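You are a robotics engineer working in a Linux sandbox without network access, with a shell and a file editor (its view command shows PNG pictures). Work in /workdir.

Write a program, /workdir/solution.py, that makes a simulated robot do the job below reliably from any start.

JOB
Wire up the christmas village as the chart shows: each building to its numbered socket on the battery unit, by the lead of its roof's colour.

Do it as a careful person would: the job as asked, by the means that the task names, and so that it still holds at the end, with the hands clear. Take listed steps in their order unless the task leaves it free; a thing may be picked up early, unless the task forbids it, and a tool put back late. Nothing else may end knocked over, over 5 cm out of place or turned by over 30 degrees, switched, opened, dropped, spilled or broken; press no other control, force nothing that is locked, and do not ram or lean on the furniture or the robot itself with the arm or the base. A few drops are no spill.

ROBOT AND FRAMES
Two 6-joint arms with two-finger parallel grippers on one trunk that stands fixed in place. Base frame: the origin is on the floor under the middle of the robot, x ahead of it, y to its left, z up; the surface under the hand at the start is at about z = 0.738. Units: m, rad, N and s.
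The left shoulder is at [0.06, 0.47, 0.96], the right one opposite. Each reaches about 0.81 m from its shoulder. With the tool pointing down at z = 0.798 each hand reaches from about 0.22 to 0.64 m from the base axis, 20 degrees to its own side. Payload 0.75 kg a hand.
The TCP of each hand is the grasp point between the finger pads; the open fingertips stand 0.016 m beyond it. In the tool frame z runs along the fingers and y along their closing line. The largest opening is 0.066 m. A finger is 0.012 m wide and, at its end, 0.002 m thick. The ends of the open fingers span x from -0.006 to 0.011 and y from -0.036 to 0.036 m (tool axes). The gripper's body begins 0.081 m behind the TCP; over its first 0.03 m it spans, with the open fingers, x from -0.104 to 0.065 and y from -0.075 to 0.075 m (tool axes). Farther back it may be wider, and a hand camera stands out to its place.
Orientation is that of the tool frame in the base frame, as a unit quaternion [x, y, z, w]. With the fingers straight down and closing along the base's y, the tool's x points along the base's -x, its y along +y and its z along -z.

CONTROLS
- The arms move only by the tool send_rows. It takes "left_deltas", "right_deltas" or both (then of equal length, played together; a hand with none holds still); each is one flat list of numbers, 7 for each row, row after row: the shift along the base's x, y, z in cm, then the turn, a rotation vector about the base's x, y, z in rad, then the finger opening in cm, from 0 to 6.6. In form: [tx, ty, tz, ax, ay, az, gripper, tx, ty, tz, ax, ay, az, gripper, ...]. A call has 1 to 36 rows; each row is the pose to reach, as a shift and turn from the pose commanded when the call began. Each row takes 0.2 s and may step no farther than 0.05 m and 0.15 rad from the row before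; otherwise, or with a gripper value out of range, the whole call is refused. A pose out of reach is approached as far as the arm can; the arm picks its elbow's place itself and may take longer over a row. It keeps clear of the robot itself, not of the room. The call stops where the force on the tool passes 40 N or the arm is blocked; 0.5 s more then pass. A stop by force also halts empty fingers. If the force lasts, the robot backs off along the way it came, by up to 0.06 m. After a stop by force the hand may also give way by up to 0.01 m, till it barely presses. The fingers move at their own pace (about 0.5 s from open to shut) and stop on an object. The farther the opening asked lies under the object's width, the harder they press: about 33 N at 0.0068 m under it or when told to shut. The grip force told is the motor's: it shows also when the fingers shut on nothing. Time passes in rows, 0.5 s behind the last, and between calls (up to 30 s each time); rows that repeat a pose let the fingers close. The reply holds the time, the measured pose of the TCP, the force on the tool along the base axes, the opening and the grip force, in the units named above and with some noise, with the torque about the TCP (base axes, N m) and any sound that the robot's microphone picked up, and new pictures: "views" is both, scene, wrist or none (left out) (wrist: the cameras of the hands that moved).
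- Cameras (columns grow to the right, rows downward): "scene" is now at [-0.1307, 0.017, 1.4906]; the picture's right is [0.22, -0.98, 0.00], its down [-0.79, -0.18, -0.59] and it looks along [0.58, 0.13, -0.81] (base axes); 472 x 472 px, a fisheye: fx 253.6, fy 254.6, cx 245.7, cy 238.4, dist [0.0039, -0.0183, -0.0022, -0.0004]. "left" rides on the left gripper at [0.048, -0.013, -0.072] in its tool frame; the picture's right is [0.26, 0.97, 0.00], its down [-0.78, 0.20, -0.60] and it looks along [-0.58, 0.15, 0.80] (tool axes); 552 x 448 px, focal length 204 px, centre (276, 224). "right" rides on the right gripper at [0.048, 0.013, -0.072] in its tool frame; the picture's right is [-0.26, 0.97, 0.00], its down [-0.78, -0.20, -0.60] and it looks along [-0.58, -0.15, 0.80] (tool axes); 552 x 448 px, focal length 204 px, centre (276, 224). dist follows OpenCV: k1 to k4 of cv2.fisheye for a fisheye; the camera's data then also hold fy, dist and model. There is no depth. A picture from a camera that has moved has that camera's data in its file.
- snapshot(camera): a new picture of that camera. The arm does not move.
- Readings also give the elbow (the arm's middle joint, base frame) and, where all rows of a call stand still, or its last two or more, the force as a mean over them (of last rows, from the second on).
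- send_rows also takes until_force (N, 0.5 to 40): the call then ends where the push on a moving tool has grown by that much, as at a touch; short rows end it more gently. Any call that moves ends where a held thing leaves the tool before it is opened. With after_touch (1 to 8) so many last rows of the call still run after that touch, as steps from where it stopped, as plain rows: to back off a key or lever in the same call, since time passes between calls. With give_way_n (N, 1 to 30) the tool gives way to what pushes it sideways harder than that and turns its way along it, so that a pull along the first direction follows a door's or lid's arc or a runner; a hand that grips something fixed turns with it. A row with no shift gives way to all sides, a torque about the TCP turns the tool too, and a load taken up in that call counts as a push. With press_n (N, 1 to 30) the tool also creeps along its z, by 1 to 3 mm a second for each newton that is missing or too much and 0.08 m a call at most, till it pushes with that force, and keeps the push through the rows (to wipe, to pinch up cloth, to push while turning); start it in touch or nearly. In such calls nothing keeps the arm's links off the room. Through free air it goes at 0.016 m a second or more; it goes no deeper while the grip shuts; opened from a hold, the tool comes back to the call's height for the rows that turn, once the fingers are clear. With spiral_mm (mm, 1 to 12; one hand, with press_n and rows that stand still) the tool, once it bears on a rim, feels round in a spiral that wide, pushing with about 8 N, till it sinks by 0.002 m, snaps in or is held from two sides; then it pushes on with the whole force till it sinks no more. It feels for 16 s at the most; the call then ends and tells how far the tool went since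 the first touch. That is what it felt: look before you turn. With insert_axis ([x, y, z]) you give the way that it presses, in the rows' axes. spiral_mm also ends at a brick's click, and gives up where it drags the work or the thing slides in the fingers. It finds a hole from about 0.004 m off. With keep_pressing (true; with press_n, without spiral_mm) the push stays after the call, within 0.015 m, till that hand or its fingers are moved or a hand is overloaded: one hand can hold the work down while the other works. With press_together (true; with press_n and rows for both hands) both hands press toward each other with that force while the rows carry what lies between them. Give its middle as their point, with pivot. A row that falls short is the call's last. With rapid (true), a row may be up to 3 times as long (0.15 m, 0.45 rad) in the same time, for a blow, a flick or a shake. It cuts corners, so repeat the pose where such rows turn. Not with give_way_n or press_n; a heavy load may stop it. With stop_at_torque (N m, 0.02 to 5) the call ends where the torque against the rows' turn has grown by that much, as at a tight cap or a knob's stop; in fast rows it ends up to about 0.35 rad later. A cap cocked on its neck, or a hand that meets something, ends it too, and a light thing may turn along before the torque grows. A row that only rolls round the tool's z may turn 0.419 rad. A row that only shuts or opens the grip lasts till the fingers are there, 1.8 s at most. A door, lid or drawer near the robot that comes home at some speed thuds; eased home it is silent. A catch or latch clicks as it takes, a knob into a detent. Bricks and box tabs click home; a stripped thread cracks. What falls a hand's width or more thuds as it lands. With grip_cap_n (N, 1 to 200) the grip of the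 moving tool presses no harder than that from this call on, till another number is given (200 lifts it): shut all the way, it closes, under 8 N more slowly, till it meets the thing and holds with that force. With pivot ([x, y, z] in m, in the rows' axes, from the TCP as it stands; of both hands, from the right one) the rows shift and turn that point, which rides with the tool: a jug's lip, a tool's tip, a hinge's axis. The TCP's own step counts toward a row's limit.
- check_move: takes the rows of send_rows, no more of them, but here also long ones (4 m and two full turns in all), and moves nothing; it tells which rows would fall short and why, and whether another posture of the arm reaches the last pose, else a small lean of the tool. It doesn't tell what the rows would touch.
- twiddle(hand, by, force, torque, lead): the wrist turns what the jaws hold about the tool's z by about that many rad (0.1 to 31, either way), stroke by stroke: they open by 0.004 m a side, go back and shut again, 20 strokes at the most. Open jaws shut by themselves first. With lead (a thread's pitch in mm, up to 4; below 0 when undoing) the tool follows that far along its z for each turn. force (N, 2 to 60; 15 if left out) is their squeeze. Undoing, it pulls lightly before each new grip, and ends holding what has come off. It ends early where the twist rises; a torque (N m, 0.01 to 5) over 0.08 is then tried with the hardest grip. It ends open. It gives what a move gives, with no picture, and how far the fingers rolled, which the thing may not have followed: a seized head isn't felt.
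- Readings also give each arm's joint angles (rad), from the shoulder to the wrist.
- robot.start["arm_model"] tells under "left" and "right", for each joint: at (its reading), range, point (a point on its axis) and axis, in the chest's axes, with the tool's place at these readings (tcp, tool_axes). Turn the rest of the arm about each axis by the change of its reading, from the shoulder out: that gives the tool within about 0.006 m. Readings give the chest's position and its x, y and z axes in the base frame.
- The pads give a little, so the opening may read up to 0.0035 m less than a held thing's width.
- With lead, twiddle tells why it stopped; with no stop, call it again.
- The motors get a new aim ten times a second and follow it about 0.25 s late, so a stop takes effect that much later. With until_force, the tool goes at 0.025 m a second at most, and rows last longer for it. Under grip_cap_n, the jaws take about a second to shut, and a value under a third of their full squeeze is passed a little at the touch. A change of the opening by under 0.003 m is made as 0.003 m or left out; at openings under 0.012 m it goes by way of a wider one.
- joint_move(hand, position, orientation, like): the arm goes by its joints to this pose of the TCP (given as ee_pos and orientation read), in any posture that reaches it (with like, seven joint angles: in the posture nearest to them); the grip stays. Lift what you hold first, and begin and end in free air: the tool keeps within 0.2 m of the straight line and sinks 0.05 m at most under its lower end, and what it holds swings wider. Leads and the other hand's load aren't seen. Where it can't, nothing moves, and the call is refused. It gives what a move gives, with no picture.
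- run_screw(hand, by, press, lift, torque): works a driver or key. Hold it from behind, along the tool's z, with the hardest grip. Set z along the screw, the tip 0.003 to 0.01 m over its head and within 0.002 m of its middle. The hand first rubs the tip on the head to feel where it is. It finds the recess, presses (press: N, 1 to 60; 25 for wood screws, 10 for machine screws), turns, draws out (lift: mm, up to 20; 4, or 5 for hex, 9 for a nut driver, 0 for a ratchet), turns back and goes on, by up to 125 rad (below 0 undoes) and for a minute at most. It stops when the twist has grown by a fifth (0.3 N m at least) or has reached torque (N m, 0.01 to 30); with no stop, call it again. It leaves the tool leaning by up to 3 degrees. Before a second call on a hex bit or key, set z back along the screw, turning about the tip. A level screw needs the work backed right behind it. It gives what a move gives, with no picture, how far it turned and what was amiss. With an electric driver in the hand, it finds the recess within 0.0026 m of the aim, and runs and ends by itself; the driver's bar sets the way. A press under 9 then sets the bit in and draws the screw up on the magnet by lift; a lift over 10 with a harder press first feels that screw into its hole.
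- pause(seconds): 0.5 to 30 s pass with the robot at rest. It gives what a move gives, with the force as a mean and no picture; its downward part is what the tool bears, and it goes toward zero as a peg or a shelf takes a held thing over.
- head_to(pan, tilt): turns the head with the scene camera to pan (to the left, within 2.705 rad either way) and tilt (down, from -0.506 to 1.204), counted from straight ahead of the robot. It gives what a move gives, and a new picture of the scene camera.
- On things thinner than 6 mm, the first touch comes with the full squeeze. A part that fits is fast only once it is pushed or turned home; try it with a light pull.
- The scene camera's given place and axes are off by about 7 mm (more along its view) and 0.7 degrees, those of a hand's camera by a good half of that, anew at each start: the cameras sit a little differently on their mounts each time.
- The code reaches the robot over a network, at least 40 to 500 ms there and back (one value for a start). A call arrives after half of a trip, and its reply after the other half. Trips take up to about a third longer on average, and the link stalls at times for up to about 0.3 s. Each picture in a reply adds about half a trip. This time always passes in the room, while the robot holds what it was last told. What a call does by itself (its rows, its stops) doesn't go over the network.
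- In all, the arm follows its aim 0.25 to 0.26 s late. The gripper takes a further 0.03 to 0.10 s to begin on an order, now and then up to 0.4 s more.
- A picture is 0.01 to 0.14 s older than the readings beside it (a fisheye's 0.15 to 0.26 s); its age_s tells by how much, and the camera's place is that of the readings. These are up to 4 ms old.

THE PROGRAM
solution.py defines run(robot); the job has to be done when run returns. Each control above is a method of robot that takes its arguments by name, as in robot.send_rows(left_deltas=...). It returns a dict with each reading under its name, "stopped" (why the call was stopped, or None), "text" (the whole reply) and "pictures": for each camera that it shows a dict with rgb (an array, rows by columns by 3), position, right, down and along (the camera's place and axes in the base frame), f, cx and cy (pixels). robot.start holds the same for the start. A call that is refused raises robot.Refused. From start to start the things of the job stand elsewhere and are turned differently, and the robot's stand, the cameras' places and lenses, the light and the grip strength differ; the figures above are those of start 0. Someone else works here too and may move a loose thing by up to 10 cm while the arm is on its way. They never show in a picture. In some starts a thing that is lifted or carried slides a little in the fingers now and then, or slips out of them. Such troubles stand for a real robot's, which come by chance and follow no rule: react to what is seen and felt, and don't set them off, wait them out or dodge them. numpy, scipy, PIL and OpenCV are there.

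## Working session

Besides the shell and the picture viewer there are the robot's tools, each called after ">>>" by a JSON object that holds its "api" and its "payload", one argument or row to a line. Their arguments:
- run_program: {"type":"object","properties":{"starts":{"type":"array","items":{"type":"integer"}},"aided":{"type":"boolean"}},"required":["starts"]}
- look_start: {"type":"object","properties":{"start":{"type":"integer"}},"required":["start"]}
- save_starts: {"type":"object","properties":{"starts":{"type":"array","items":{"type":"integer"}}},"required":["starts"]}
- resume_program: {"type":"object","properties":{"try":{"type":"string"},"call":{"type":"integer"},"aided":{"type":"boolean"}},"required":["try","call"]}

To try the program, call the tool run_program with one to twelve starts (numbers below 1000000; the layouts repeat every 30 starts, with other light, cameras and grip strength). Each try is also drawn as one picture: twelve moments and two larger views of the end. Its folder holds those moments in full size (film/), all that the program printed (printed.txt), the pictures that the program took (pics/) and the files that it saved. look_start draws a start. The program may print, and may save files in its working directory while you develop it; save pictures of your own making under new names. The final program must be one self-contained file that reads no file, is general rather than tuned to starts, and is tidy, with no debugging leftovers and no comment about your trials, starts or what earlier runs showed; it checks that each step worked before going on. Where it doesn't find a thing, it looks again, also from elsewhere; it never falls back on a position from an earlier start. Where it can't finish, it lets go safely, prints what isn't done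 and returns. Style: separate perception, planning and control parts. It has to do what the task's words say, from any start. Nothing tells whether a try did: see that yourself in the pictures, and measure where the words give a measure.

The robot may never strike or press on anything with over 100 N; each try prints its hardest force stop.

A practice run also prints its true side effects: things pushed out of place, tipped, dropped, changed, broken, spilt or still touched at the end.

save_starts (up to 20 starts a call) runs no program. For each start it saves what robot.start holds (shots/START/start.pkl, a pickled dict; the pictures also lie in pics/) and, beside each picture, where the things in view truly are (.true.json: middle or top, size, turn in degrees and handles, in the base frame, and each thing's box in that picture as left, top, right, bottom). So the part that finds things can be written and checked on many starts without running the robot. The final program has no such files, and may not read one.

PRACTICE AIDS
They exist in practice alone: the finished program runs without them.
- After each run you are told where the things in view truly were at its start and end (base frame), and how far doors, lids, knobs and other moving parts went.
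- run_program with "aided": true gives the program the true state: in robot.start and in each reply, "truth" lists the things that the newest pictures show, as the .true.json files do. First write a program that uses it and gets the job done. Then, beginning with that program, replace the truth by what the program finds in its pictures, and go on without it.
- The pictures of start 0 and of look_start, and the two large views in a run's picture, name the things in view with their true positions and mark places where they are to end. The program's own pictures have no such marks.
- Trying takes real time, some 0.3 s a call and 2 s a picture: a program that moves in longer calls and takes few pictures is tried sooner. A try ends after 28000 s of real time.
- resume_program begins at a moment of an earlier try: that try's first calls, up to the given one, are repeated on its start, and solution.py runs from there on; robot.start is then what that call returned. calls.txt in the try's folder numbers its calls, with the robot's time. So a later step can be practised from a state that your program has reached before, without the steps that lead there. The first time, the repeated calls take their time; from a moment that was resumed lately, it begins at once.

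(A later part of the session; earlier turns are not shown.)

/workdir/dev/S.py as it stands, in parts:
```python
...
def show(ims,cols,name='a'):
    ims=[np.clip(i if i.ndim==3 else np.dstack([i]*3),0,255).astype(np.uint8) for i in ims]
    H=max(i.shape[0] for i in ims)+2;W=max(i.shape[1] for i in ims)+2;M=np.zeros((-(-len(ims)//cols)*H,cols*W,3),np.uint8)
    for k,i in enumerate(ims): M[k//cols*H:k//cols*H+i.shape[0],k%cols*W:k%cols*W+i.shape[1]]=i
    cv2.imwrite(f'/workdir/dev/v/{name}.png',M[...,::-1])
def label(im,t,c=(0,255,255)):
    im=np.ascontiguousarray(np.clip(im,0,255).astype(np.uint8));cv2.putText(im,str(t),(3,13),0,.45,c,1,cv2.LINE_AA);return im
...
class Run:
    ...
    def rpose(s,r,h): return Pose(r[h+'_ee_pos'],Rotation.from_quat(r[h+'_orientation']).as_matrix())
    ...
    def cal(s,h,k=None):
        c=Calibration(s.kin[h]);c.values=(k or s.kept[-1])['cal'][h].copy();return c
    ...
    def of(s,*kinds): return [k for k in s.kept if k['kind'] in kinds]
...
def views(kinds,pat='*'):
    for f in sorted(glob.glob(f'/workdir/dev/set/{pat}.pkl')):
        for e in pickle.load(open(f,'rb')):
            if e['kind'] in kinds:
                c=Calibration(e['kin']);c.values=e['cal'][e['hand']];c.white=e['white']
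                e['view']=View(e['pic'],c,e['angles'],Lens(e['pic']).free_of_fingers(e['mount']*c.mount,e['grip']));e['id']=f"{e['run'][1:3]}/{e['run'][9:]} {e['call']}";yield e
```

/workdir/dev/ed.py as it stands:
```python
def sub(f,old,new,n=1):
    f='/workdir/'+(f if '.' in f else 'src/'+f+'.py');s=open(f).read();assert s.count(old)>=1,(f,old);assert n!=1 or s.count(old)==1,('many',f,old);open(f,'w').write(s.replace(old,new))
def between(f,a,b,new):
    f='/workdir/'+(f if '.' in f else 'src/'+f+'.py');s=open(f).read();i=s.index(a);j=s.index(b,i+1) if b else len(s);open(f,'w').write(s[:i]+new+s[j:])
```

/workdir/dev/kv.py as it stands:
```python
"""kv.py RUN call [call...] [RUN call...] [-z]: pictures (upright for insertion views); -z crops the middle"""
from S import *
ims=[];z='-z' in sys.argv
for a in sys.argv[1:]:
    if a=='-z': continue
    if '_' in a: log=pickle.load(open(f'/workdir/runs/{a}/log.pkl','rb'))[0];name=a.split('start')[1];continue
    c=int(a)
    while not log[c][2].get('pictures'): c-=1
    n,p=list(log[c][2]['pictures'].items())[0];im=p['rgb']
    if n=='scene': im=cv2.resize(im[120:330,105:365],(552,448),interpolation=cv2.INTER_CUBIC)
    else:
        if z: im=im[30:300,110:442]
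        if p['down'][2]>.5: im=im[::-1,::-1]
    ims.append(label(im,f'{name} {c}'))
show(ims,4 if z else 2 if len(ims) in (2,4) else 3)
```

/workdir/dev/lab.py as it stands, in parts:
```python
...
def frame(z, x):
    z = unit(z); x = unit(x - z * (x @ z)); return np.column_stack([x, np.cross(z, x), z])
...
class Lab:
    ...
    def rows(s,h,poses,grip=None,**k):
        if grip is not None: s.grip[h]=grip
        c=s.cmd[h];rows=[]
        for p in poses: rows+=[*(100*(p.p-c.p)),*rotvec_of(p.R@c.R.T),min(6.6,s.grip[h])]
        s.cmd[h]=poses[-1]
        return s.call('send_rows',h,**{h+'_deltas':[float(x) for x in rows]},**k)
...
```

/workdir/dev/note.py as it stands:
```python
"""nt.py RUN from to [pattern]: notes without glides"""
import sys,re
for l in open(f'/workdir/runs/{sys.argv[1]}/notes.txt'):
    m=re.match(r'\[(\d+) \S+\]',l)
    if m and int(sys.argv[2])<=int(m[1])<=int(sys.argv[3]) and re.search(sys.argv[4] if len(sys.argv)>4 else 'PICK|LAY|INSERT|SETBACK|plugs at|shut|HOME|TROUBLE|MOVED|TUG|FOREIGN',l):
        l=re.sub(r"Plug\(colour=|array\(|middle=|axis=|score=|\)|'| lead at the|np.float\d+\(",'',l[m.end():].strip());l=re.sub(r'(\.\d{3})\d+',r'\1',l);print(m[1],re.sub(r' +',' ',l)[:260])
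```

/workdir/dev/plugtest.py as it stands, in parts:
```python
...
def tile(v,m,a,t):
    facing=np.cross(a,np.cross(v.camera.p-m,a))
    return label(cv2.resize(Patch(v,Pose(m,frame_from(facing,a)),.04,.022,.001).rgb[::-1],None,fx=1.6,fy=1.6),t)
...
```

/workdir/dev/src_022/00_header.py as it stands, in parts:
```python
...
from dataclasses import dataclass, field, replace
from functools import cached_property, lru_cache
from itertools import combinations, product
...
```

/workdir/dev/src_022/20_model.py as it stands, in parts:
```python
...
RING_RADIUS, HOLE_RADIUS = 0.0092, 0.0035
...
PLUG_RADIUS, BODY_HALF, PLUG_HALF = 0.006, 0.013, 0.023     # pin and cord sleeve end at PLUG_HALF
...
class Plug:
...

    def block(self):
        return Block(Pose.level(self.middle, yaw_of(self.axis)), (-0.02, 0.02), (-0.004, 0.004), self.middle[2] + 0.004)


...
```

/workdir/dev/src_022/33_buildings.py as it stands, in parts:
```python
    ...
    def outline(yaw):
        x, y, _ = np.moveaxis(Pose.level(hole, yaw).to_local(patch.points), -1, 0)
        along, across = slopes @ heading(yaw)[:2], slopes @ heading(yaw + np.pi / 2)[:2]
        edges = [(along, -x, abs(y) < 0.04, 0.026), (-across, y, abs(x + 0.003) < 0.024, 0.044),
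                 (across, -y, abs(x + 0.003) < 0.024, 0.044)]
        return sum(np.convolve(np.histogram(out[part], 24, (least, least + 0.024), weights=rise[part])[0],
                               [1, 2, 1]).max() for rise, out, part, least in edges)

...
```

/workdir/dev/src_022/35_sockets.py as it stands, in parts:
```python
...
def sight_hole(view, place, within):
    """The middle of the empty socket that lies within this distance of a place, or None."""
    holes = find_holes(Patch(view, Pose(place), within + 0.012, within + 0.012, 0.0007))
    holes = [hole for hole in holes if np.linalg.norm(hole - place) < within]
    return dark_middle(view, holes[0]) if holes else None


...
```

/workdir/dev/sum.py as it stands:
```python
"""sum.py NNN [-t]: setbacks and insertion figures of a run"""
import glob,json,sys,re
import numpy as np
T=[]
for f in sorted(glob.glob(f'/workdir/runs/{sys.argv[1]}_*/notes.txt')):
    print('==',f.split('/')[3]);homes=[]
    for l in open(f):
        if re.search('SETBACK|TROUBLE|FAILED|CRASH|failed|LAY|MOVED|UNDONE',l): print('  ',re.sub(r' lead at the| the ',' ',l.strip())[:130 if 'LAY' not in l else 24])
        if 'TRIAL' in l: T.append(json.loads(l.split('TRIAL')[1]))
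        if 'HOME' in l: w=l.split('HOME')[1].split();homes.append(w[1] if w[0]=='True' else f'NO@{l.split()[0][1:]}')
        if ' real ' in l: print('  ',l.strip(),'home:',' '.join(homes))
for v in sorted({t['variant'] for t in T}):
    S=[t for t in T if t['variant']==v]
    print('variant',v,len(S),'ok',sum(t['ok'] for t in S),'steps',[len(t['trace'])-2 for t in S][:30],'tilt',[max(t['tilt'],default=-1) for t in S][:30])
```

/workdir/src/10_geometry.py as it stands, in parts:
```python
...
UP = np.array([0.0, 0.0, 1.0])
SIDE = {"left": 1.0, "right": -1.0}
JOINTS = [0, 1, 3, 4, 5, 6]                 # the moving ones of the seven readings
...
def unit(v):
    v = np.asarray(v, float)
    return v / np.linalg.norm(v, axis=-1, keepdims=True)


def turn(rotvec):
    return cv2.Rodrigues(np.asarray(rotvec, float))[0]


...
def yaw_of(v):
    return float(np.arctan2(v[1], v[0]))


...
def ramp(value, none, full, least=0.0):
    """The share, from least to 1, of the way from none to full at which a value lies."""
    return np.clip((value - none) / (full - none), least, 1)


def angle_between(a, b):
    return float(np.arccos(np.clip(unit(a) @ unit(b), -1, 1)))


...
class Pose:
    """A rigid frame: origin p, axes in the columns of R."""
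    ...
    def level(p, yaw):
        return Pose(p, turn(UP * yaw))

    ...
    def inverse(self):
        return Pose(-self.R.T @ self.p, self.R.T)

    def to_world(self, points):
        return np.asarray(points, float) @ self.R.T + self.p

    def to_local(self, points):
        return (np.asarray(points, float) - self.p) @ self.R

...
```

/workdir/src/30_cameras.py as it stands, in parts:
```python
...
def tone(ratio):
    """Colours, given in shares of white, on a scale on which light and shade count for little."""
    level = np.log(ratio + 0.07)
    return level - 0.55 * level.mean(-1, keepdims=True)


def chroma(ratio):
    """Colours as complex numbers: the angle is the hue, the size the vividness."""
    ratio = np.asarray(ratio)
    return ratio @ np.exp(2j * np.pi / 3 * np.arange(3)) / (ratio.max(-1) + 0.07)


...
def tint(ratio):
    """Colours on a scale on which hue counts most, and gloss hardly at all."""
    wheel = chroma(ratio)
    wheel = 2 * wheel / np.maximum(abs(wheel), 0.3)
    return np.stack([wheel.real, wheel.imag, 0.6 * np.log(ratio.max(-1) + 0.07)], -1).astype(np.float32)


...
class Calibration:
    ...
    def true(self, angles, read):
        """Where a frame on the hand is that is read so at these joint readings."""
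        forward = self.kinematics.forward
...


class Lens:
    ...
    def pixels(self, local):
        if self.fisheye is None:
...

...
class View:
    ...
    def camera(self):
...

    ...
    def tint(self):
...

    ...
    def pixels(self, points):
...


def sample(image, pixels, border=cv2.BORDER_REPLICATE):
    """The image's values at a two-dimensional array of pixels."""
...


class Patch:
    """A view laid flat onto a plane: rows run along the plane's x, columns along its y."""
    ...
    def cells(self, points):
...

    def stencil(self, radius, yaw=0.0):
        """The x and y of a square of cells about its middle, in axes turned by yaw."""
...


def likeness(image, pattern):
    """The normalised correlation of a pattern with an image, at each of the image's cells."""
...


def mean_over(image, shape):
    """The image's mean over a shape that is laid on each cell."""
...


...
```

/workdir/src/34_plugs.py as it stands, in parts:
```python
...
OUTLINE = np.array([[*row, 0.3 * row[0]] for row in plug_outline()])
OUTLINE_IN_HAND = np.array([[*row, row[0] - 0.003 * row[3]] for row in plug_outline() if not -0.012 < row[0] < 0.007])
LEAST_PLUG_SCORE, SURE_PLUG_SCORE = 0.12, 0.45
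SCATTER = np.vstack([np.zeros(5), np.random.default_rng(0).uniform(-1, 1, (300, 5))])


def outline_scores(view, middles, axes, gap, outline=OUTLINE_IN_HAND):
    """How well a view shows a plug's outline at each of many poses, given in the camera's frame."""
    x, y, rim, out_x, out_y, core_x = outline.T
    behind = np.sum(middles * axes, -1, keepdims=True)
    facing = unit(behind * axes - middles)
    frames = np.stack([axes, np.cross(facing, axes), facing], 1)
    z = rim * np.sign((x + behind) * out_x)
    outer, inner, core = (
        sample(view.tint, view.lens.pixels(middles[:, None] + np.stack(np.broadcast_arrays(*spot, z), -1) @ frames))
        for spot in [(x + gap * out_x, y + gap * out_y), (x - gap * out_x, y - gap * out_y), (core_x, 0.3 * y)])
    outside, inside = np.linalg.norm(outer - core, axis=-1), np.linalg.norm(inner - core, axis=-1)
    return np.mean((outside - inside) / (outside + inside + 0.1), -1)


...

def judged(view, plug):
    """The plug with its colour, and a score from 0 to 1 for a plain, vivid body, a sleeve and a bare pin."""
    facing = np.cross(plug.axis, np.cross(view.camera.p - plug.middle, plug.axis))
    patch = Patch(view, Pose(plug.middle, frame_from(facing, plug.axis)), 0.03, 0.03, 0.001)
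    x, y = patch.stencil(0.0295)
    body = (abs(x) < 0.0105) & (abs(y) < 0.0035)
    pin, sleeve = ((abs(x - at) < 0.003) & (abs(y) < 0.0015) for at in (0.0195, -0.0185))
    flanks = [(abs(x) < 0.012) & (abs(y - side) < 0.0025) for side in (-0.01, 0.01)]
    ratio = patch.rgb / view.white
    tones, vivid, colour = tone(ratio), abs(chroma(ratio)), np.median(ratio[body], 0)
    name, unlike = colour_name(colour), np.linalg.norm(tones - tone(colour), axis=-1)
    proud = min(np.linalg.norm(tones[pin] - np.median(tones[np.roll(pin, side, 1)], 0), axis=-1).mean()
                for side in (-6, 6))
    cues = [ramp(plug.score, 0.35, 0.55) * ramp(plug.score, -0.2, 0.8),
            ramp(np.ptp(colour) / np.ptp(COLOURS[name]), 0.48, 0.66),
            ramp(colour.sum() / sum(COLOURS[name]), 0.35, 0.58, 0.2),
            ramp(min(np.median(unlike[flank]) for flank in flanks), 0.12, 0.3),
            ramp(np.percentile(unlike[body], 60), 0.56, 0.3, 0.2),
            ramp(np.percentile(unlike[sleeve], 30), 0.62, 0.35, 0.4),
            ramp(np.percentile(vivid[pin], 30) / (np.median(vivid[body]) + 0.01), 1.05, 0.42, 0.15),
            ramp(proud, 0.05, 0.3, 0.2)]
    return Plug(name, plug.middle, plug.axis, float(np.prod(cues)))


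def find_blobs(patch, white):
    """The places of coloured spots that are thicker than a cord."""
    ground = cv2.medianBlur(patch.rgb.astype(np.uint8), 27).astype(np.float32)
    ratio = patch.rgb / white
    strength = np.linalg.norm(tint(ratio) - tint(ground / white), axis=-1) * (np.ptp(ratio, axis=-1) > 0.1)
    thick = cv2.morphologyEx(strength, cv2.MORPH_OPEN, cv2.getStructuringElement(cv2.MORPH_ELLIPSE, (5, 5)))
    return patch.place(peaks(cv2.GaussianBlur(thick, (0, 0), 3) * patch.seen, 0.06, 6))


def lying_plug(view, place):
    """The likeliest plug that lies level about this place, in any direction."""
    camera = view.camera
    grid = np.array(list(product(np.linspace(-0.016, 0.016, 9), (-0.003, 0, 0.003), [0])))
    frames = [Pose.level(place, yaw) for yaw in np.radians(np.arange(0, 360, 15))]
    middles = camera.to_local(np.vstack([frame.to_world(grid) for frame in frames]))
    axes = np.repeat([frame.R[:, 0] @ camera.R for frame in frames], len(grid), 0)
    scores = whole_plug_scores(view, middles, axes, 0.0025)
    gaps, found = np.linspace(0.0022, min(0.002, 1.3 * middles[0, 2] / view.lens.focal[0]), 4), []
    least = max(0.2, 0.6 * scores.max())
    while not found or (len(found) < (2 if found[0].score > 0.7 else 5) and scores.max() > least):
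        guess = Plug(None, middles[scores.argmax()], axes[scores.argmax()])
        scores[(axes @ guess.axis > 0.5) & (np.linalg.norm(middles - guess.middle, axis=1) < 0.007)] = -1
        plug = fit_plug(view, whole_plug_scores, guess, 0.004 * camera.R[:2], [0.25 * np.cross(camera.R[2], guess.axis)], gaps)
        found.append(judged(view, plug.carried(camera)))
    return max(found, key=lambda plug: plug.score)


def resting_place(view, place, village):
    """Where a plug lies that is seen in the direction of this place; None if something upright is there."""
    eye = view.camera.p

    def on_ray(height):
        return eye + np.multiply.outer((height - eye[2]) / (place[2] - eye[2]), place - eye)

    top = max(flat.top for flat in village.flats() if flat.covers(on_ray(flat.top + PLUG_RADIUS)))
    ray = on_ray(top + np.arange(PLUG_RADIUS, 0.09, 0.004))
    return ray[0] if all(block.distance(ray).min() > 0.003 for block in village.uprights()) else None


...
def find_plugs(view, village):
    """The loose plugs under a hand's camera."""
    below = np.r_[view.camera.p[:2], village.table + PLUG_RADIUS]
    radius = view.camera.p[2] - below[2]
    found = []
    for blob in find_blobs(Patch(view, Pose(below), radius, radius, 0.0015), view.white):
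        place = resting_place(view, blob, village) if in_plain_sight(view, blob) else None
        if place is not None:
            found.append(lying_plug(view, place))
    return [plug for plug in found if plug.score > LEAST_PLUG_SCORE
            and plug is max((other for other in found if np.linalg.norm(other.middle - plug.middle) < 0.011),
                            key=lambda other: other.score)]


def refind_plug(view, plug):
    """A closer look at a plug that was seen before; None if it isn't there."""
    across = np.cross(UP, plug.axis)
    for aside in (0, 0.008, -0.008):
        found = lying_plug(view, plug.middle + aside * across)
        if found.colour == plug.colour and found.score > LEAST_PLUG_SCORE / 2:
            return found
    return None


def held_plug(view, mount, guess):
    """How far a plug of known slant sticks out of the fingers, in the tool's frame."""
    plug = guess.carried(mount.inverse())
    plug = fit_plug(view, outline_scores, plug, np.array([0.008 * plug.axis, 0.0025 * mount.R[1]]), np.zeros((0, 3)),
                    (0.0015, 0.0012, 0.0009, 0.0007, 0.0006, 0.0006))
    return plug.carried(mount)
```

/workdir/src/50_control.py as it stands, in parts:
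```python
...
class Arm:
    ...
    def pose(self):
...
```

```bash
cd /workdir/dev && cat > e.py <<'E'
from ed import *
between('34_plugs','    ground = cv2.medianBlur','    thick =','''    ratio, ground = patch.rgb / white, cv2.medianBlur(patch.rgb.astype(np.uint8), 27) / white
    strength = np.maximum(np.linalg.norm(tone(ratio) - tone(ground), axis=-1),
                          0.6 * np.linalg.norm(tint(ratio) - tint(ground), axis=-1)) * (np.ptp(ratio, axis=-1) > 0.1)
''')
between('34_plugs','def refind_plug','def held_plug','''def refind_plug(view, plug):
    """A closer look at a plug that was seen before, where less will do if it lies as it did; None if it isn't there."""
    across = np.cross(UP, plug.axis)
    for aside in (0, 0.008, -0.008):
        found = lying_plug(view, plug.middle + aside * across)
        if found.colour == plug.colour and found.score > LEAST_PLUG_SCORE / (5 if found.lies_as(plug, 0.006) else 1):
            return found
    return None


''')
sub('20_model','''    def block(self):''','''    def lies_as(self, other, within):
        return np.linalg.norm(self.middle - other.middle) < within and angle_between(self.axis, other.axis) < 0.35

    def block(self):''')
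E
python3 e.py; (python3 plugtest.py > /tmp/plugtest.txt 2>&1 &) ; python3 sum.py 024 | grep -E "==|home:"; cat push.py; for r in 40 43 44; do grep -B11 "HOME False" ../runs/024_start$r/notes.txt | cut -c1-200; done
```

```text
== 024_start36
   [711 None] real 1822 cpu 62 home: 11 14 14 14 17 14 14 11 20 20 11 17
== 024_start37
   [926 None] real 2489 cpu 132 home: 11 NO@267 17 20 17 14 14 11 20 11 14
== 024_start38
   [822 None] real 2161 cpu 124 home: 14 17 14 17 14 17 20 14 17 11 20
== 024_start39
   [698 None] real 1806 cpu 60 home: 20 17 20 23 14 14 17 20 20 11 17 17
== 024_start40
   [798 None] real 2167 cpu 81 home: 14 11 17 23 17 11 20 14 14 17 11
== 024_start41
   [667 None] real 1645 cpu 58 home: 17 17 17 11 11 14 20 11 14 17 17 14
== 024_start42
   [1079 None] real 2608 cpu 203 home: 11 20 11 8 11 20 17 14 17 14
== 024_start43
   [1629 None] real 3949 cpu 249 home: 20 NO@199 14 20 14 17 17 17
== 024_start44
   [906 None] real 2484 cpu 90 home: 20 20 11 17 17 20 20 14 14 NO@632 14
== 024_start45
   [853 None] real 2050 cpu 94 home: 14 11 17 17 20 11 8 14 17 14 17 14
from S import *
import re
out=[]
for d in sorted(glob.glob(f'/workdir/runs/{sys.argv[1]}_*')):
    R=Run(d)
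    for k0,k1 in [(max((k for k in R.of('entered') if k['call']<h['call']),key=lambda k:k['call']),h) for h in R.of('home')]:
        h=k1['hand'];kin=R.kin[h];rows=[]
        for i in range(k0['call']-1,k1['call']-1):
            r=R.log[i][2]
            if h+'_mean force' not in r: continue
            q=np.array(r[h+'_joint angles'])[JOINTS];aim=Pose(*R.log[i+1][2]['_aim'][h]);qa=kin.nearest(aim,q)
            if qa is None: continue
            tool,axes,pl=kin.chain(q);F=np.array(r[h+'_mean force']);T=np.array(r[h+'_torque'])
            tau=-(F@kin.jacobian(q,tool.p)+axes@T);lev=kin.jacobian(q,tool.p-.1*tool.R[:,2])[2]
            rad=unit((tool.p-kin.shoulder)*[1,1,0]);t=[t for t in r.get('truth') or [] if t['name']==k1['held'].colour+' plug' and np.linalg.norm(t['centre']-k1['hole'])<.04]
            rows.append(dict(lead=qa-q-SAG*lev,tau=tau,Fr=F@rad,Ft=F@np.cross(UP,rad),Fz=F[2],p=tool.to_world(FINGERTIP),snap='snap' in str(r.get('heard')),tilt=t[0]['tilt'] if t else -1,q=q,lev=lev,grip=r[h+'_finger_force']))
        out.append(dict(run=d[-2:],call=k1['call'],h=h,rows=rows,reach=np.linalg.norm((tool.p-kin.shoulder)[:2]),rad=rad,stretch=kin.stretch(tool),kin=kin))
pickle.dump(out,open('/tmp/push.pkl','wb'))
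[187 325.6]   glide [-0.9  0.5 -2.6] [1.2 0.1 2.4] [-1.9, -2.96, 2.49] 
[188 328.8] TRIAL {"variant": 2, "ok": true, "tilt": [0], "trace": [[0.0, -0.7, 2.9, 0.87], [0.2, -1.2, -1.0, 1.69], [0.6, -1.0, -1.4, 2.88], [1.3, -0.5, -1.5, 2.49], [0.3, 1.0, -4.2, 6.31]]}
[190 330.1]   press 8 [-0.2  1.  -4.4] [0.56, 1.86, 10.04] [0]
[191 331.3]   press 11 [-0.5  1.  -5.2] [3.12, 2.79, 12.97] [1]
[192 332.4]   press 14 [-0.6  1.  -5.7] [3.63, 4.39, 14.88] [1]
[193 333.6]   press 17 [-0.9  0.8 -6.4] [3.25, 5.37, 17.03] [1]
[194 336.8]   press 20 [-2.1  1.  -8.1] [3.41, 5.73, 19.18] [5]
[195 339.9]   press 23 [-2.2  0.7 -8.5] [4.44, 5.99, 21.56] [5]
[196 343.1]   press 26 [ -4.3   0.7 -13.8] [6.79, 8.53, 21.92] [5]
[197 346.3]   press 29 [ -4.4   0.7 -13.8] [7.44, 9.26, 26.31] [5]
[198 349.5]   press 29 [ -4.3   0.7 -13.8] [6.84, 9.29, 26.19] [5]
[199 350.8]   HOME False 29 [ -4.2   0.5 -13.6] [5]
[620 1026.3]   glide [ 0.3  0.  -2.1] [-0.5 -0.4  1.6] [-6.05, 5.16, 5.43] 
[621 1029.6] TRIAL {"variant": 2, "ok": true, "tilt": [1], "trace": [[-1.2, -0.3, 0.7, 1.17], [-0.3, -0.2, 0.1, 1.55], [-0.2, -0.6, -0.4, 5.43], [-1.6, 1.0, -3.6, 8.96]]}
[623 1031.1]   press 8 [-2.1  1.3 -3.5] [3.35, -3.53, 11.03] [1]
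[624 1032.4]   press 11 [-2.4  1.4 -3.5] [5.39, -4.99, 11.32] [0]
[625 1033.7]   press 14 [-4.8  1.7 -5.1] [4.27, -4.02, 16.12] [6]
[626 1034.9]   press 17 [-5.6  2.  -6.1] [5.69, -5.24, 17.59] [9]
[627 1038.2]   press 20 [-7.7  2.1 -8. ] [6.83, -6.52, 18.16] [12]
[628 1041.5]   press 23 [-11.3   3.3 -12.8] [6.65, -6.22, 20.44] [12]
[629 1044.8]   press 26 [-12.5   3.9 -12.6] [5.13, -4.17, 27.04] [11]
[630 1048.0]   press 29 [-13.6   4.2 -12.4] [8.06, -7.77, 27.45] [11]
[631 1051.3]   press 29 [-14.1   4.9 -12.5] [11.04, -9.4, 25.5] [12]
[632 1052.8]   HOME False 29 [-14.7   3.6 -13.2] [11]
```

```bash
cd /workdir/dev && cat > push.py <<'E'
from S import *
out=[]
for d in sorted(glob.glob(f'/workdir/runs/{sys.argv[1]}_*')):
    R=Run(d)
    for k0,k1 in [(max((k for k in R.of('entered') if k['call']<h['call']),key=lambda k:k['call']),h) for h in R.of('home')]:
        h=k1['hand'];kin=R.kin[h];rows=[];cal=R.cal(h,k1)
        for i in range(k0['call']-1,k1['call']+5):
            r=R.log[i][2]
            if h+'_mean force' not in r: continue
            q=np.array(r[h+'_joint angles'])[JOINTS];pose=cal.true(q,R.rpose(r,h));F=np.array(r[h+'_mean force'])
            t=[t for t in r.get('truth') or [] if t['name']==k1['held'].colour+' plug' and np.linalg.norm(t['centre']-k1['hole'])<.04]
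            if t: rows.append(dict(i=i,F=F,tip=pose.to_world(k1['held'].tip)-k1['hole'],snap='snap' in str(r.get('heard')),tilt=t[0]['tilt'],c=np.array(t[0]['centre']),R=pose.R,grip=r[h+'_finger_force']))
        out.append(dict(run=d[-2:],call=k1['call'],h=h,rows=rows,reach=np.linalg.norm((pose.p-kin.shoulder)[:2]),rad=unit((k1['hole']-kin.shoulder)*[1,1,0]),az=unit(k1['pose'].R[:,2]*[1,1,0])))
pickle.dump(out,open('/tmp/push.pkl','wb'))
E
python3 push.py 024; cat > t.py <<'E'
from S import *
O=pickle.load(open('/tmp/push.pkl','rb'));X=[]
print([r['c'].tolist() for r in O[0]['rows']][:3])
for o in O:
    s=[k for k,r in enumerate(o['rows']) if r['snap']]
    if not s: continue
    c0=o['rows'][-1]['c'];B=np.column_stack([o['az'],np.cross(UP,o['az']),UP])
    for k,r in enumerate(o['rows'][:s[0]]):
        X.append([k,*(r['c']-c0)@B*1e3,*r['tip']@B*1e3,*o['rows'][0]['tip']@B*1e3,*r['F']@B,r['tilt'],o['rows'][s[0]-1]['F'][2],k==s[0]-1])
X=np.array(X);np.set_printoptions(precision=2)
for k in range(6):
    Y=X[X[:,0]==k];print(k,len(Y),'true c',Y[:,1:4].mean(0),Y[:,1:4].std(0),'read',Y[:,4:7].mean(0),Y[:,4:7].std(0),'F',Y[:,10:13].mean(0),'tilt',np.percentile(Y[:,13],[50,90]))
for a in (0,1):
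    A=np.c_[X[:,4+a],X[:,7+a],X[:,10+a],X[:,12],np.ones(len(X))];w=np.linalg.lstsq(A,X[:,1+a],rcond=None)[0];print('axis',a,'read,entry,F,Fz,1',w,X[:,1+a].std(),(A@w-X[:,1+a]).std())
L=X[X[:,15]>0]
for t in range(6): print('tilt',t,np.sort(L[L[:,13]==t,14]).round(0))
print(np.percentile(L[:,3],[5,25,50,75,95]))
E
python3 t.py
```

```text
[[0.601, 0.05, 0.765], [0.601, 0.05, 0.765], [0.601, 0.051, 0.762]]
0 107 true c [ 0.3  -0.01  5.3 ] [0.68 0.42 0.89] read [-1.14  0.11 -4.  ] [1.13 0.72 0.72] F [0.94 0.05 7.32] tilt [1. 3.]
1 105 true c [ 0.29 -0.02  4.73] [0.7  0.41 0.97] read [-1.15  0.08 -4.63] [1.14 0.74 0.98] F [ 1.17 -0.03 10.55] tilt [1. 3.]
2 85 true c [ 0.31 -0.03  4.09] [0.71 0.39 1.07] read [-1.19  0.08 -5.26] [1.2  0.79 1.19] F [ 1.28  0.13 13.7 ] tilt [1. 4.]
3 54 true c [ 0.38 -0.05  3.81] [0.75 0.46 0.82] read [-1.13  0.11 -5.67] [1.42 0.81 1.03] F [ 0.81  0.12 16.99] tilt [1.  5.7]
4 23 true c [ 0.69 -0.13  3.39] [0.79 0.37 0.82] read [-0.78 -0.03 -6.19] [1.67 0.65 0.98] F [ 1.53  0.45 19.41] tilt [2. 6.]
5 2 true c [ 0.98 -0.17  3.  ] [0.01 0.08 1.  ] read [-1.38 -0.93 -5.85] [0.32 0.09 0.62] F [ 0.4   2.52 23.09] tilt [3.  5.4]
axis 0 read,entry,F,Fz,1 [-0.07  0.12  0.03  0.02  0.07] 0.7179105617697037 0.7063649924844928
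axis 1 read,entry,F,Fz,1 [ 0.17 -0.13  0.03 -0.01  0.04] 0.4133800636608504 0.4081905203477596
tilt 0 [10. 11. 11. 11. 12. 13. 13. 15. 15. 18. 19. 19. 20.]
tilt 1 [ 7.  8.  8.  8.  8.  8.  9.  9.  9. 10. 10. 10. 10. 10. 10. 10. 10. 11. 11. 11. 12. 13. 13. 13. 13. 13. 13. 14. 14. 14. 14. 14. 14. 14. 15. 15. 15. 15. 16. 17. 17. 17. 17. 17. 17. 17. 17. 18. 18.
 18. 18. 18. 18. 18. 18. 18. 18. 18. 19. 19. 19. 19. 20. 20.]
tilt 2 [ 6.  8.  8. 11. 12. 13. 14. 14. 14. 16. 19. 19. 19. 19. 20.]
tilt 3 [10. 11. 17. 17. 18.]
tilt 4 [20. 22. 22.]
tilt 5 [18. 20.]
[2. 3. 4. 4. 5.]
```

```bash
cd /workdir/dev && cat /tmp/plugtest.txt | cut -c1-900; python3 note.py 024_start42 150 520 'PICK|LAY|INSERT|SETBACK' | cut -c1-170; python3 kv.py 024_start42 439 504 436 024_start37 807 830 024_start45 490
```

```text
155 PICK left yellow, [0.493 , 0.188, 0.738], [ 0.134, -0.991, -0. ], 0.0 [48. 0. 0.] 1.665
168 INSERT yellow building [0.591 0.090 0.750] -9 0.766
201 PICK right orange, [ 0.466, -0.222, 0.738], [-0.218, 0.975, -0. ], 0.0 [48. 0. 0.] 1.531
213 INSERT orange building [ 0.591 -0.169 0.750] -6 1.003
241 PICK right orange, [ 0.423, -0.215, 0.738], [-0.671, 0.741, -0. ], 0.0 [48. 0. 0.] 1.589
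253 INSERT orange battery unit [ 0.481 -0.087 0.768] -9 0.098
283 PICK left blue, [0.408, 0.211, 0.738], [ 0.202, -0.979, 0. ], 0.0 [48. 0. 0.] 1.939
296 INSERT blue building [0.575 0.255 0.750] 14 0.667
326 PICK left blue, [0.450, 0.212, 0.738], [-0.525, -0.850, -0. ], 0.0 [48. 13. 0.] 2.798
339 INSERT blue battery unit [0.493 0.112 0.768] 3 0.010
373 PICK left red, [0.343, 0.109, 0.738], [-0.162, -0.986, 0. ], 0.0 [48. 0. 0.] 2.092
386 INSERT red building [0.561 0.395 0.750] 24 1.585
492 SETBACK red battery unit no loose red plug was found
```

View /workdir/dev/v/a.png

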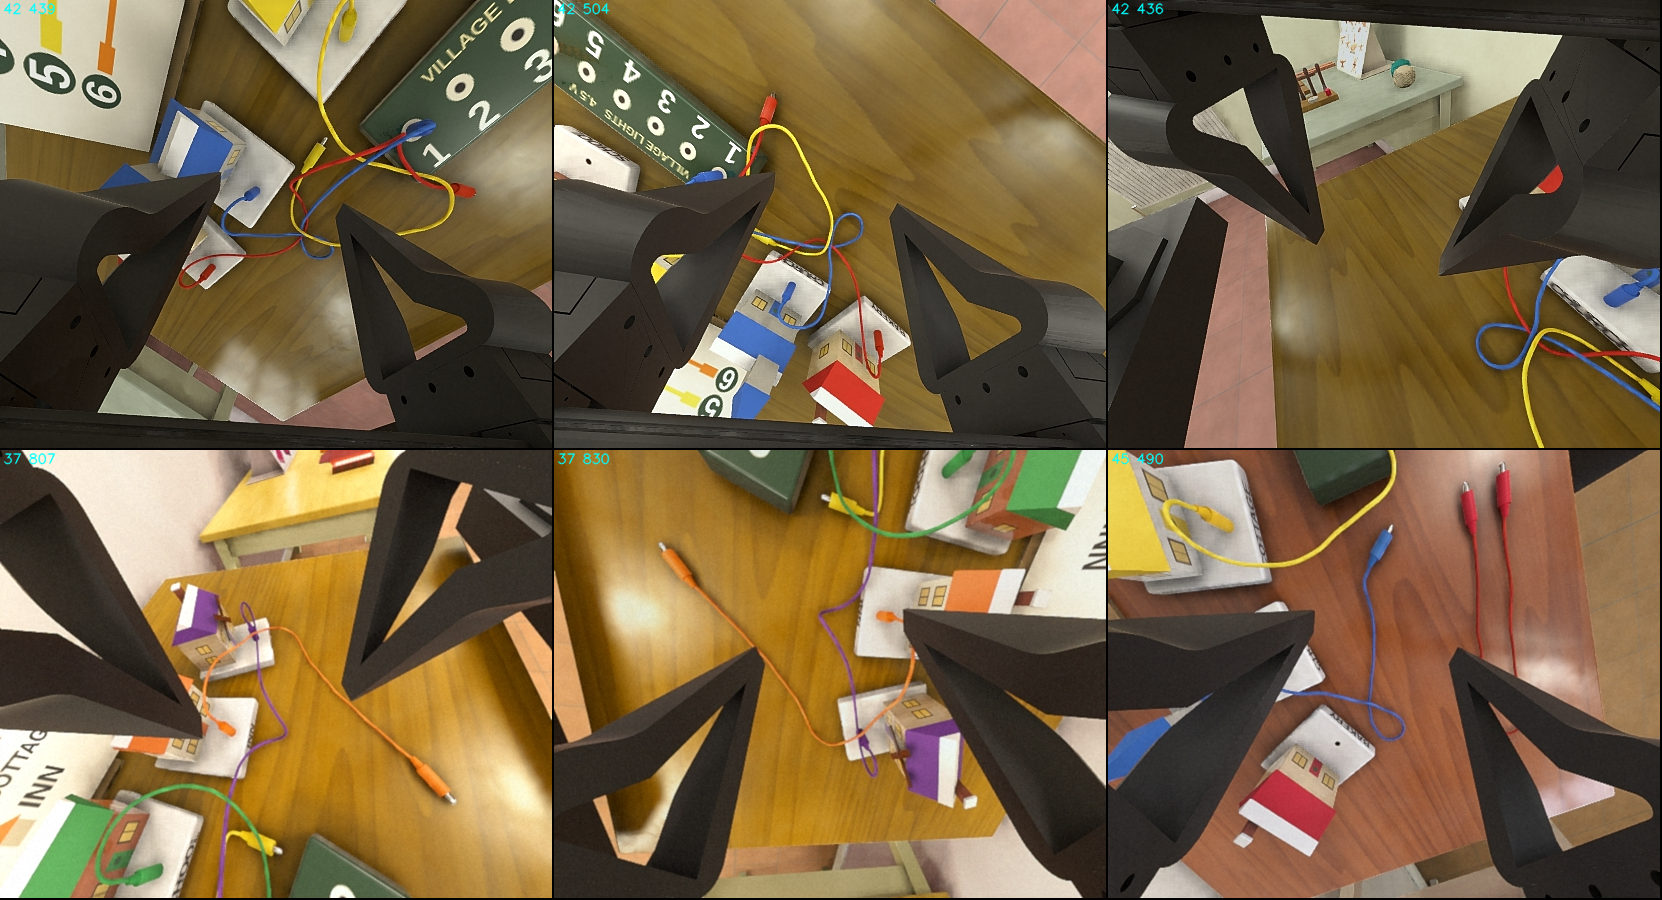

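```bash
cd /workdir/dev && cat /tmp/plugtest.txt | cut -c1-900; cat > e.py <<'E'
from ed import *
sub('00_header','cached_property, lru_cache','cached_property, lru_cache, partial')
between('34_plugs','LEAST_PLUG_SCORE, SURE','SCATTER =','FAINT, LIKELY, SURE = 0.04, 0.15, 0.6       # scores of plugs\n')
between('34_plugs','def outline_scores','def judged','''def outline_scores(view, camera, outline, middles, axes, gap):
    """How well a view shows a plug's outline at each of many poses, given in the same frame as the camera."""
    x, y, rim, out_x, out_y, core_x = outline.T
    middles, axes = camera.to_local(middles), axes @ camera.R
    behind = np.sum(middles * axes, -1, keepdims=True)
    facing = unit(behind * axes - middles)
    frames = np.stack([axes, np.cross(facing, axes), facing], 1)
    z = rim * np.sign((x + behind) * out_x)
    outer, inner, core = (
        sample(view.tint, view.lens.pixels(middles[:, None] + np.stack(np.broadcast_arrays(*spot, z), -1) @ frames))
        for spot in [(x + gap * out_x, y + gap * out_y), (x - gap * out_x, y - gap * out_y), (core_x, 0.3 * y)])
    outside, inside = np.linalg.norm(outer - core, axis=-1), np.linalg.norm(inner - core, axis=-1)
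    return np.mean((outside - inside) / (outside + inside + 0.1), -1)


def loose_plug_scores(views, middles, axes, gap):
    """How well the views show a whole plug, with its bare pin, at each of many poses."""
    spine, total = np.array([-0.019, -0.008, 0, 0.008, 0.0165, 0.0185, 0.0205]), 0
    for view in views:
        vivid = sample(view.vividness, view.pixels(middles[:, None] + spine[:, None] * axes[:, None]))
        bare = ramp(vivid[:, spine > BODY_HALF].mean(1) / (vivid[:, spine < BODY_HALF].mean(1) + 0.01), 1, 0)
        total += 0.75 * outline_scores(view, view.camera, OUTLINE, middles, axes, gap) + 0.25 * bare
    return total / len(views)


def fit_plug(scoring, guess, shifts, swings, gaps):
    """Move a plug onto its picture in ever finer steps.

    The rows of shifts (up to three) and swings (up to two) tell how far its middle and axis may move.
    """
    middle, axis, scale = guess.middle, guess.axis, 1.0
    for gap in gaps:
        middles = middle + scale * SCATTER[:, :len(shifts)] @ shifts
        axes = unit(axis + scale * SCATTER[:, 3:3 + len(swings)] @ swings)
        scores = scoring(middles, axes, gap)
        best = np.argsort(-scores)[:4]
        middle, axis, scale = middles[best].mean(0), unit(axes[best].mean(0)), scale * 0.55
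    return Plug(guess.colour, middle, axis, float(scores[best].mean()))


''')
between('34_plugs','def lying_plug','def resting_place','''def likeliest_plug(views, places, tilts=(0,)):
    """The likeliest plug about these places, in any direction; from one view alone it is taken to lie level there."""
    grid = np.array(list(product(np.linspace(-0.016, 0.016, 9), (-0.003, 0, 0.003), [0])))
    turns = np.array([turn(UP * yaw) @ turn([0, tilt, 0]) for yaw, tilt in product(np.radians(range(0, 360, 15)), tilts)])
    shifts, axes = np.vstack(grid @ turns.transpose(0, 2, 1)), np.repeat(turns[..., 0], len(grid), 0)
    scoring, in_space = partial(loose_plug_scores, views), len(views) > 1
    scores = np.concatenate([scoring(place + shifts, axes, 0.0025) for place in places])
    middles, axes = np.vstack([place + shifts for place in places]), np.tile(axes, (len(places), 1))
    pixel = np.linalg.norm(places[0] - views[0].camera.p) / views[0].lens.focal[0]
    least, found = max(0.2, 0.6 * scores.max()), []
    while not found or (len(found) < (2 if found[0].score > SURE else 5) and scores.max() > least):
        guess = Plug(None, middles[scores.argmax()], axes[scores.argmax()])
        scores[(axes @ guess.axis > 0.5) & (np.linalg.norm(middles - guess.middle, axis=1) < 0.007)] = -1
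        plug = fit_plug(scoring, guess, 0.004 * np.eye(3)[:2 + in_space],
                        0.25 * np.array([np.cross(UP, guess.axis), UP])[:1 + in_space],
                        np.linspace(0.0022, min(0.002, 1.15 * pixel), 4 + in_space))
        verdicts = sorted((judged(view, plug) for view in views), key=lambda verdict: verdict.score)
        found.append(verdicts[(len(views) - 1) // 2])
    return max(found, key=lambda plug: plug.score)


def plug_in_space(views, eye, seen):
    """The plug that one view showed from this eye, which may hang or lean there, from several views."""
    down = seen - eye
    places = [seen + down * height / down[2] for height in np.arange(0, 0.07, 0.008)]
    return likeliest_plug(views, places, np.radians([0, 25, -25, 50, -50]))


''')
sub('34_plugs','lying_plug(view, place)','likeliest_plug([view], [place])')
sub('34_plugs','if plug.score > LEAST_PLUG_SCORE\n','if plug.score > FAINT\n')
between('34_plugs','def refind_plug',None,'''def refind_plug(view, plug):
    """A closer look at a lying plug that was seen before; None if it doesn't lie there any more."""
    across, scoring = np.cross(UP, plug.axis), partial(loose_plug_scores, [view])
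    for aside in (0, 0.008, -0.008):
        found = likeliest_plug([view], [plug.middle + aside * across])
        if found.colour == plug.colour and found.score > LIKELY and angle_between(found.axis, plug.axis) < 0.4:
            return found
    found = fit_plug(scoring, plug, 0.005 * np.eye(3)[:2], [0.1 * across], (0.002, 0.0016, 0.0012, 0.001))
    return found if found.score > 0.4 else None


def cords_beside(view, frame):
    """The places along a frame's x at which cords cross the lanes to both sides of a plug that lies in its origin."""
    patch = Patch(view, frame, 0.07, 0.03, 0.001)
    x, y, _ = np.moveaxis(frame.to_local(patch.points), -1, 0)
    lanes, tints = patch.seen & (abs(abs(y) - 0.0125) < 0.0035), tint(patch.rgb / view.white)
    odd = tints - np.median(tints[lanes], 0)
    cord = lanes & (np.hypot(odd[..., 0], odd[..., 1]) + odd[..., 2] > 0.4) & (abs(chroma(patch.rgb / view.white)) > 0.25)
    return x[cord.sum(1) > 2, 0]


def held_plug(view, mount, guess):
    """How far a plug of known slant sticks out of the fingers, in the tool's frame."""
    return fit_plug(partial(outline_scores, view, mount, OUTLINE_IN_HAND), guess, np.array([0.008 * guess.axis, [0, 0.0025, 0]]),
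                    np.zeros((0, 3)), (0.0015, 0.0012, 0.0009, 0.0007, 0.0006, 0.0006))
''')
E
python3 e.py; cat > t.py <<'E'
from S import *
ims=[];n=0;prev=None;other=[]
for e in views(['pick']):
    v=e['view'];p=e['plug']
    if (e['id'].startswith('24/43') and e['call']>900) or v.camera.p[2]-p.middle[2]<.13: continue
    f=refind_plug(v,p);n+=1
    if f is None: print('none',e['id']);f=p
    fr=Pose.level(f.middle+.004*UP,yaw_of(f.axis));c=cords_beside(v,fr)
    if len(c):
        P=Patch(v,fr,.07,.03,.001);im=P.rgb.copy();im[np.round(c/.001+70).astype(int),:4]=255
        (ims if ((c>-.022)&(c<.024)).any() else other).append(label(cv2.resize(im[::-1][30:],None,fx=1.4,fy=1.4),e['id'][3:]))
print(n,len(ims),len(other));show(ims[:54],18)
E
python3 t.py
```

```text
none 22/30 1041
none 24/43 805
none 24/44 873
234 47 60
```

View /workdir/dev/v/a.png

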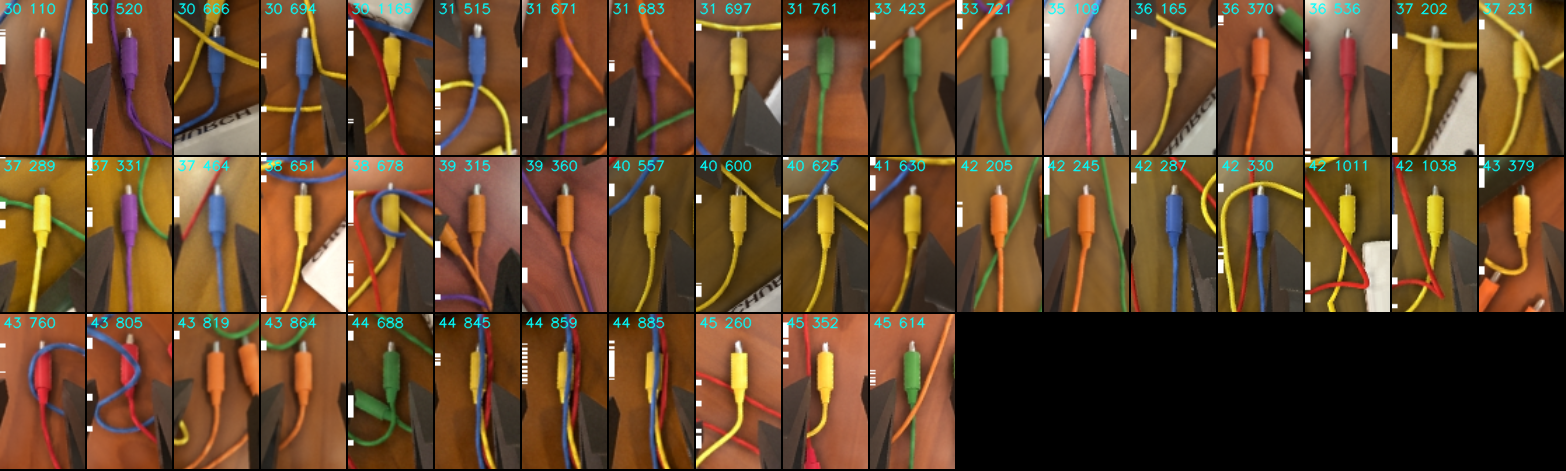

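```bash
cd /workdir/dev && cat > e.py <<'E'
from ed import *
between('35_sockets','def sight_hole','def crossing','''def sight_hole(view, place, within):
    """The middle of the empty socket within this distance of a place, or None; cords may hide part of it."""
    patch = Patch(view, Pose(place), within + 0.009, within + 0.009, 0.0003)
    ratio = patch.rgb / view.white
    cords = (np.ptp(ratio, axis=-1) > 0.14) & (abs(chroma(ratio)) > 0.3)
    bare, grey = patch.seen & ~cv2.dilate(cords.astype(np.uint8), np.ones((5, 5))).astype(bool), ratio.mean(-1)
    radius = np.hypot(*patch.stencil(0.0075))
    disc, hole = radius < 0.0075, radius < HOLE_RADIUS
    shown, hole_shown = mean_over(bare, disc) + 1e-3, mean_over(bare, hole) + 1e-3
    mean, square = mean_over(grey * bare, disc) / shown, mean_over(grey**2 * bare, disc) / shown
    share = np.minimum(hole_shown * hole.sum() / (shown * disc.sum()), 0.5)
    darker = mean - mean_over(grey * bare, hole) / hole_shown
    score = darker * np.sqrt(share / (1 - share) / (abs(square - mean**2) + 0.002))
    score *= (hole_shown > 0.45) & (shown > 0.45) & (np.linalg.norm(patch.points - place, axis=-1) < within)
    SC.append(score.max())
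    return patch.points.reshape(-1, 3)[score.argmax()] if score.max() > 0.6 else None
SC=[]

''')
open('/workdir/src/32_unit.py','a').write('''

def white_marks(patch, white):
    """How much each cell looks like a white mark on a darker ground."""
    pale = (patch.rgb / white).min(-1)
    ground = cv2.morphologyEx(pale, cv2.MORPH_OPEN, np.ones((int(0.02 / patch.cell) | 1,) * 2, np.uint8))
    return ramp(pale - ground, 0.1, 0.3) * patch.seen


def unit_face(view, unit_pose):
    """The markings on the battery unit's top, to know it by later."""
    return white_marks(Patch(view, unit_pose, 0.044, 0.125, 0.0015), view.white)


def locate_unit(view, face, about, shift, swing):
    """The battery unit's pose within a shift and a swing of the given one, also if partly hidden; or None."""
    best = (0.25, None)
    for yaw in np.linspace(-swing, swing, 1 + 2 * int(swing / 0.025)):
        patch = Patch(view, Pose.level(about.p, about.yaw + yaw), 0.044 + shift, 0.125 + shift, 0.0015)
        score = likeness(white_marks(patch, view.white), face)
        if score.max() > best[0]:
            best = (score.max(), Pose(patch.points.reshape(-1, 3)[score.argmax()], patch.plane.R))
    SC.append(best[0])
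    return best[1]
''')
E
python3 e.py; cat > t.py <<'E'
from S import *
import S
D=[];ims=[];U=[];faces={}
for e in views(['hole']):
    v=e['view'];vil=e['village'];h=e['hole'];unit_=h[2]>vil.table+.027
    s=sight_hole(v,h,.014 if unit_ else .045);sc=S.SC[-1];o=e['seen']
    if s is not None and o is not None:
        d=(s-o)@turn(UP*yaw_of(s-v.camera.p))*1e3;D.append([*d[:2],sc])
    if s is None or o is None or np.hypot(*d[:2])>1.2:
        P=Patch(v,Pose(h),.03,.03,.0005);im=P.rgb.copy()
        if s is not None: c=P.cells(s).astype(int);cv2.circle(im,(int(c[1]),int(c[0])),2,(255,0,255),-1)
        ims.append(label(im[::-1,::-1],e['id'][3:]+' %.2f'%sc))
    if unit_ and v.camera.p[2]-h[2]>.09 and np.linalg.norm((v.camera.p-h)[:2])>.115:
        if e['run'] not in faces:
            R=Run(e['run']);k=R.of('leads','hole')[0];faces[e['run']]=np.median([unit_face(R.view(c,{x:R.cal(x,k) for x in SIDE}),k['village'].unit) for c in R.of('cal')],0)
        t=time.time();u=locate_unit(v,faces[e['run']],vil.unit,.06,.3);t=time.time()-t
        d=[999,999] if u is None else ((u*vil.unit.inverse()).to_world(h)-h)[:2]*1e3
        U.append([*d,S.SC[-1],t])
        if np.hypot(*d)>7: print(e['id'],np.round(d),round(S.SC[-1],2),None if o is None else np.round((o-h)*1e3))
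print(len(D),np.percentile(D,[0,1,10,50,90,99,100],axis=0));print(len(U),np.percentile(U,[0,5,50,95,100],axis=0));print(len(ims))
show(ims[:60],12)
E
python3 t.py
```

```text
24/40 636 [ 6. 19.] 0.58 None
24/40 674 [ 6. 19.] 0.61 None
24/40 710 [ 6. 19.] 0.49 None
24/40 746 [ 6. 19.] 0.58 None
24/40 780 [ 6. 19.] 0.56 None
24/43 356 [-33. -30.] 0.65 None
24/43 391 [-33. -30.] 0.69 None
24/43 471 [-20. -28.] 0.39 None
24/43 506 [-20. -28.] 0.32 None
24/43 661 [-23. -28.] 0.43 None
24/43 695 [-23. -28.] 0.37 None
24/43 771 [-26. -28.] 0.51 None
24/43 875 [-36. -30.] 0.43 None
24/43 909 [-36. -30.] 0.41 None
24/43 1023 [-33. -30.] 0.59 None
24/43 1086 [-13. -18.] 0.38 None
24/43 1120 [-13. -18.] 0.41 None
24/43 1154 [-15. -19.] 0.47 None
24/43 1187 [-16. -20.] 0.46 None
24/43 1371 [-25. -21.] 0.45 None
24/43 1411 [-20. -16.] 0.43 None
24/43 1474 [-14. -11.] 0.66 None
24/43 1509 [ -9. -10.] 0.52 None
24/43 1544 [-10. -10.] 0.48 [-10. -10.   0.]
24/43 1612 [-14. -11.] 0.6 None
471 [[-0.84 -0.79  0.6 ]
 [-0.16 -0.17  0.87]
 [-0.13 -0.11  0.9 ]
 [ 0.    0.    0.92]
 [ 0.12  0.13  0.94]
 [ 0.19  0.17  0.94]
 [41.63  7.16  0.95]]
100 [[-35.9  -30.45   0.31   0.1 ]
 [-26.68 -28.22   0.41   0.11]
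 [ -0.    -0.     0.64   0.17]
 [  1.76   3.11   0.82   0.25]
 [  5.6   19.33   0.91   0.26]]
74
```

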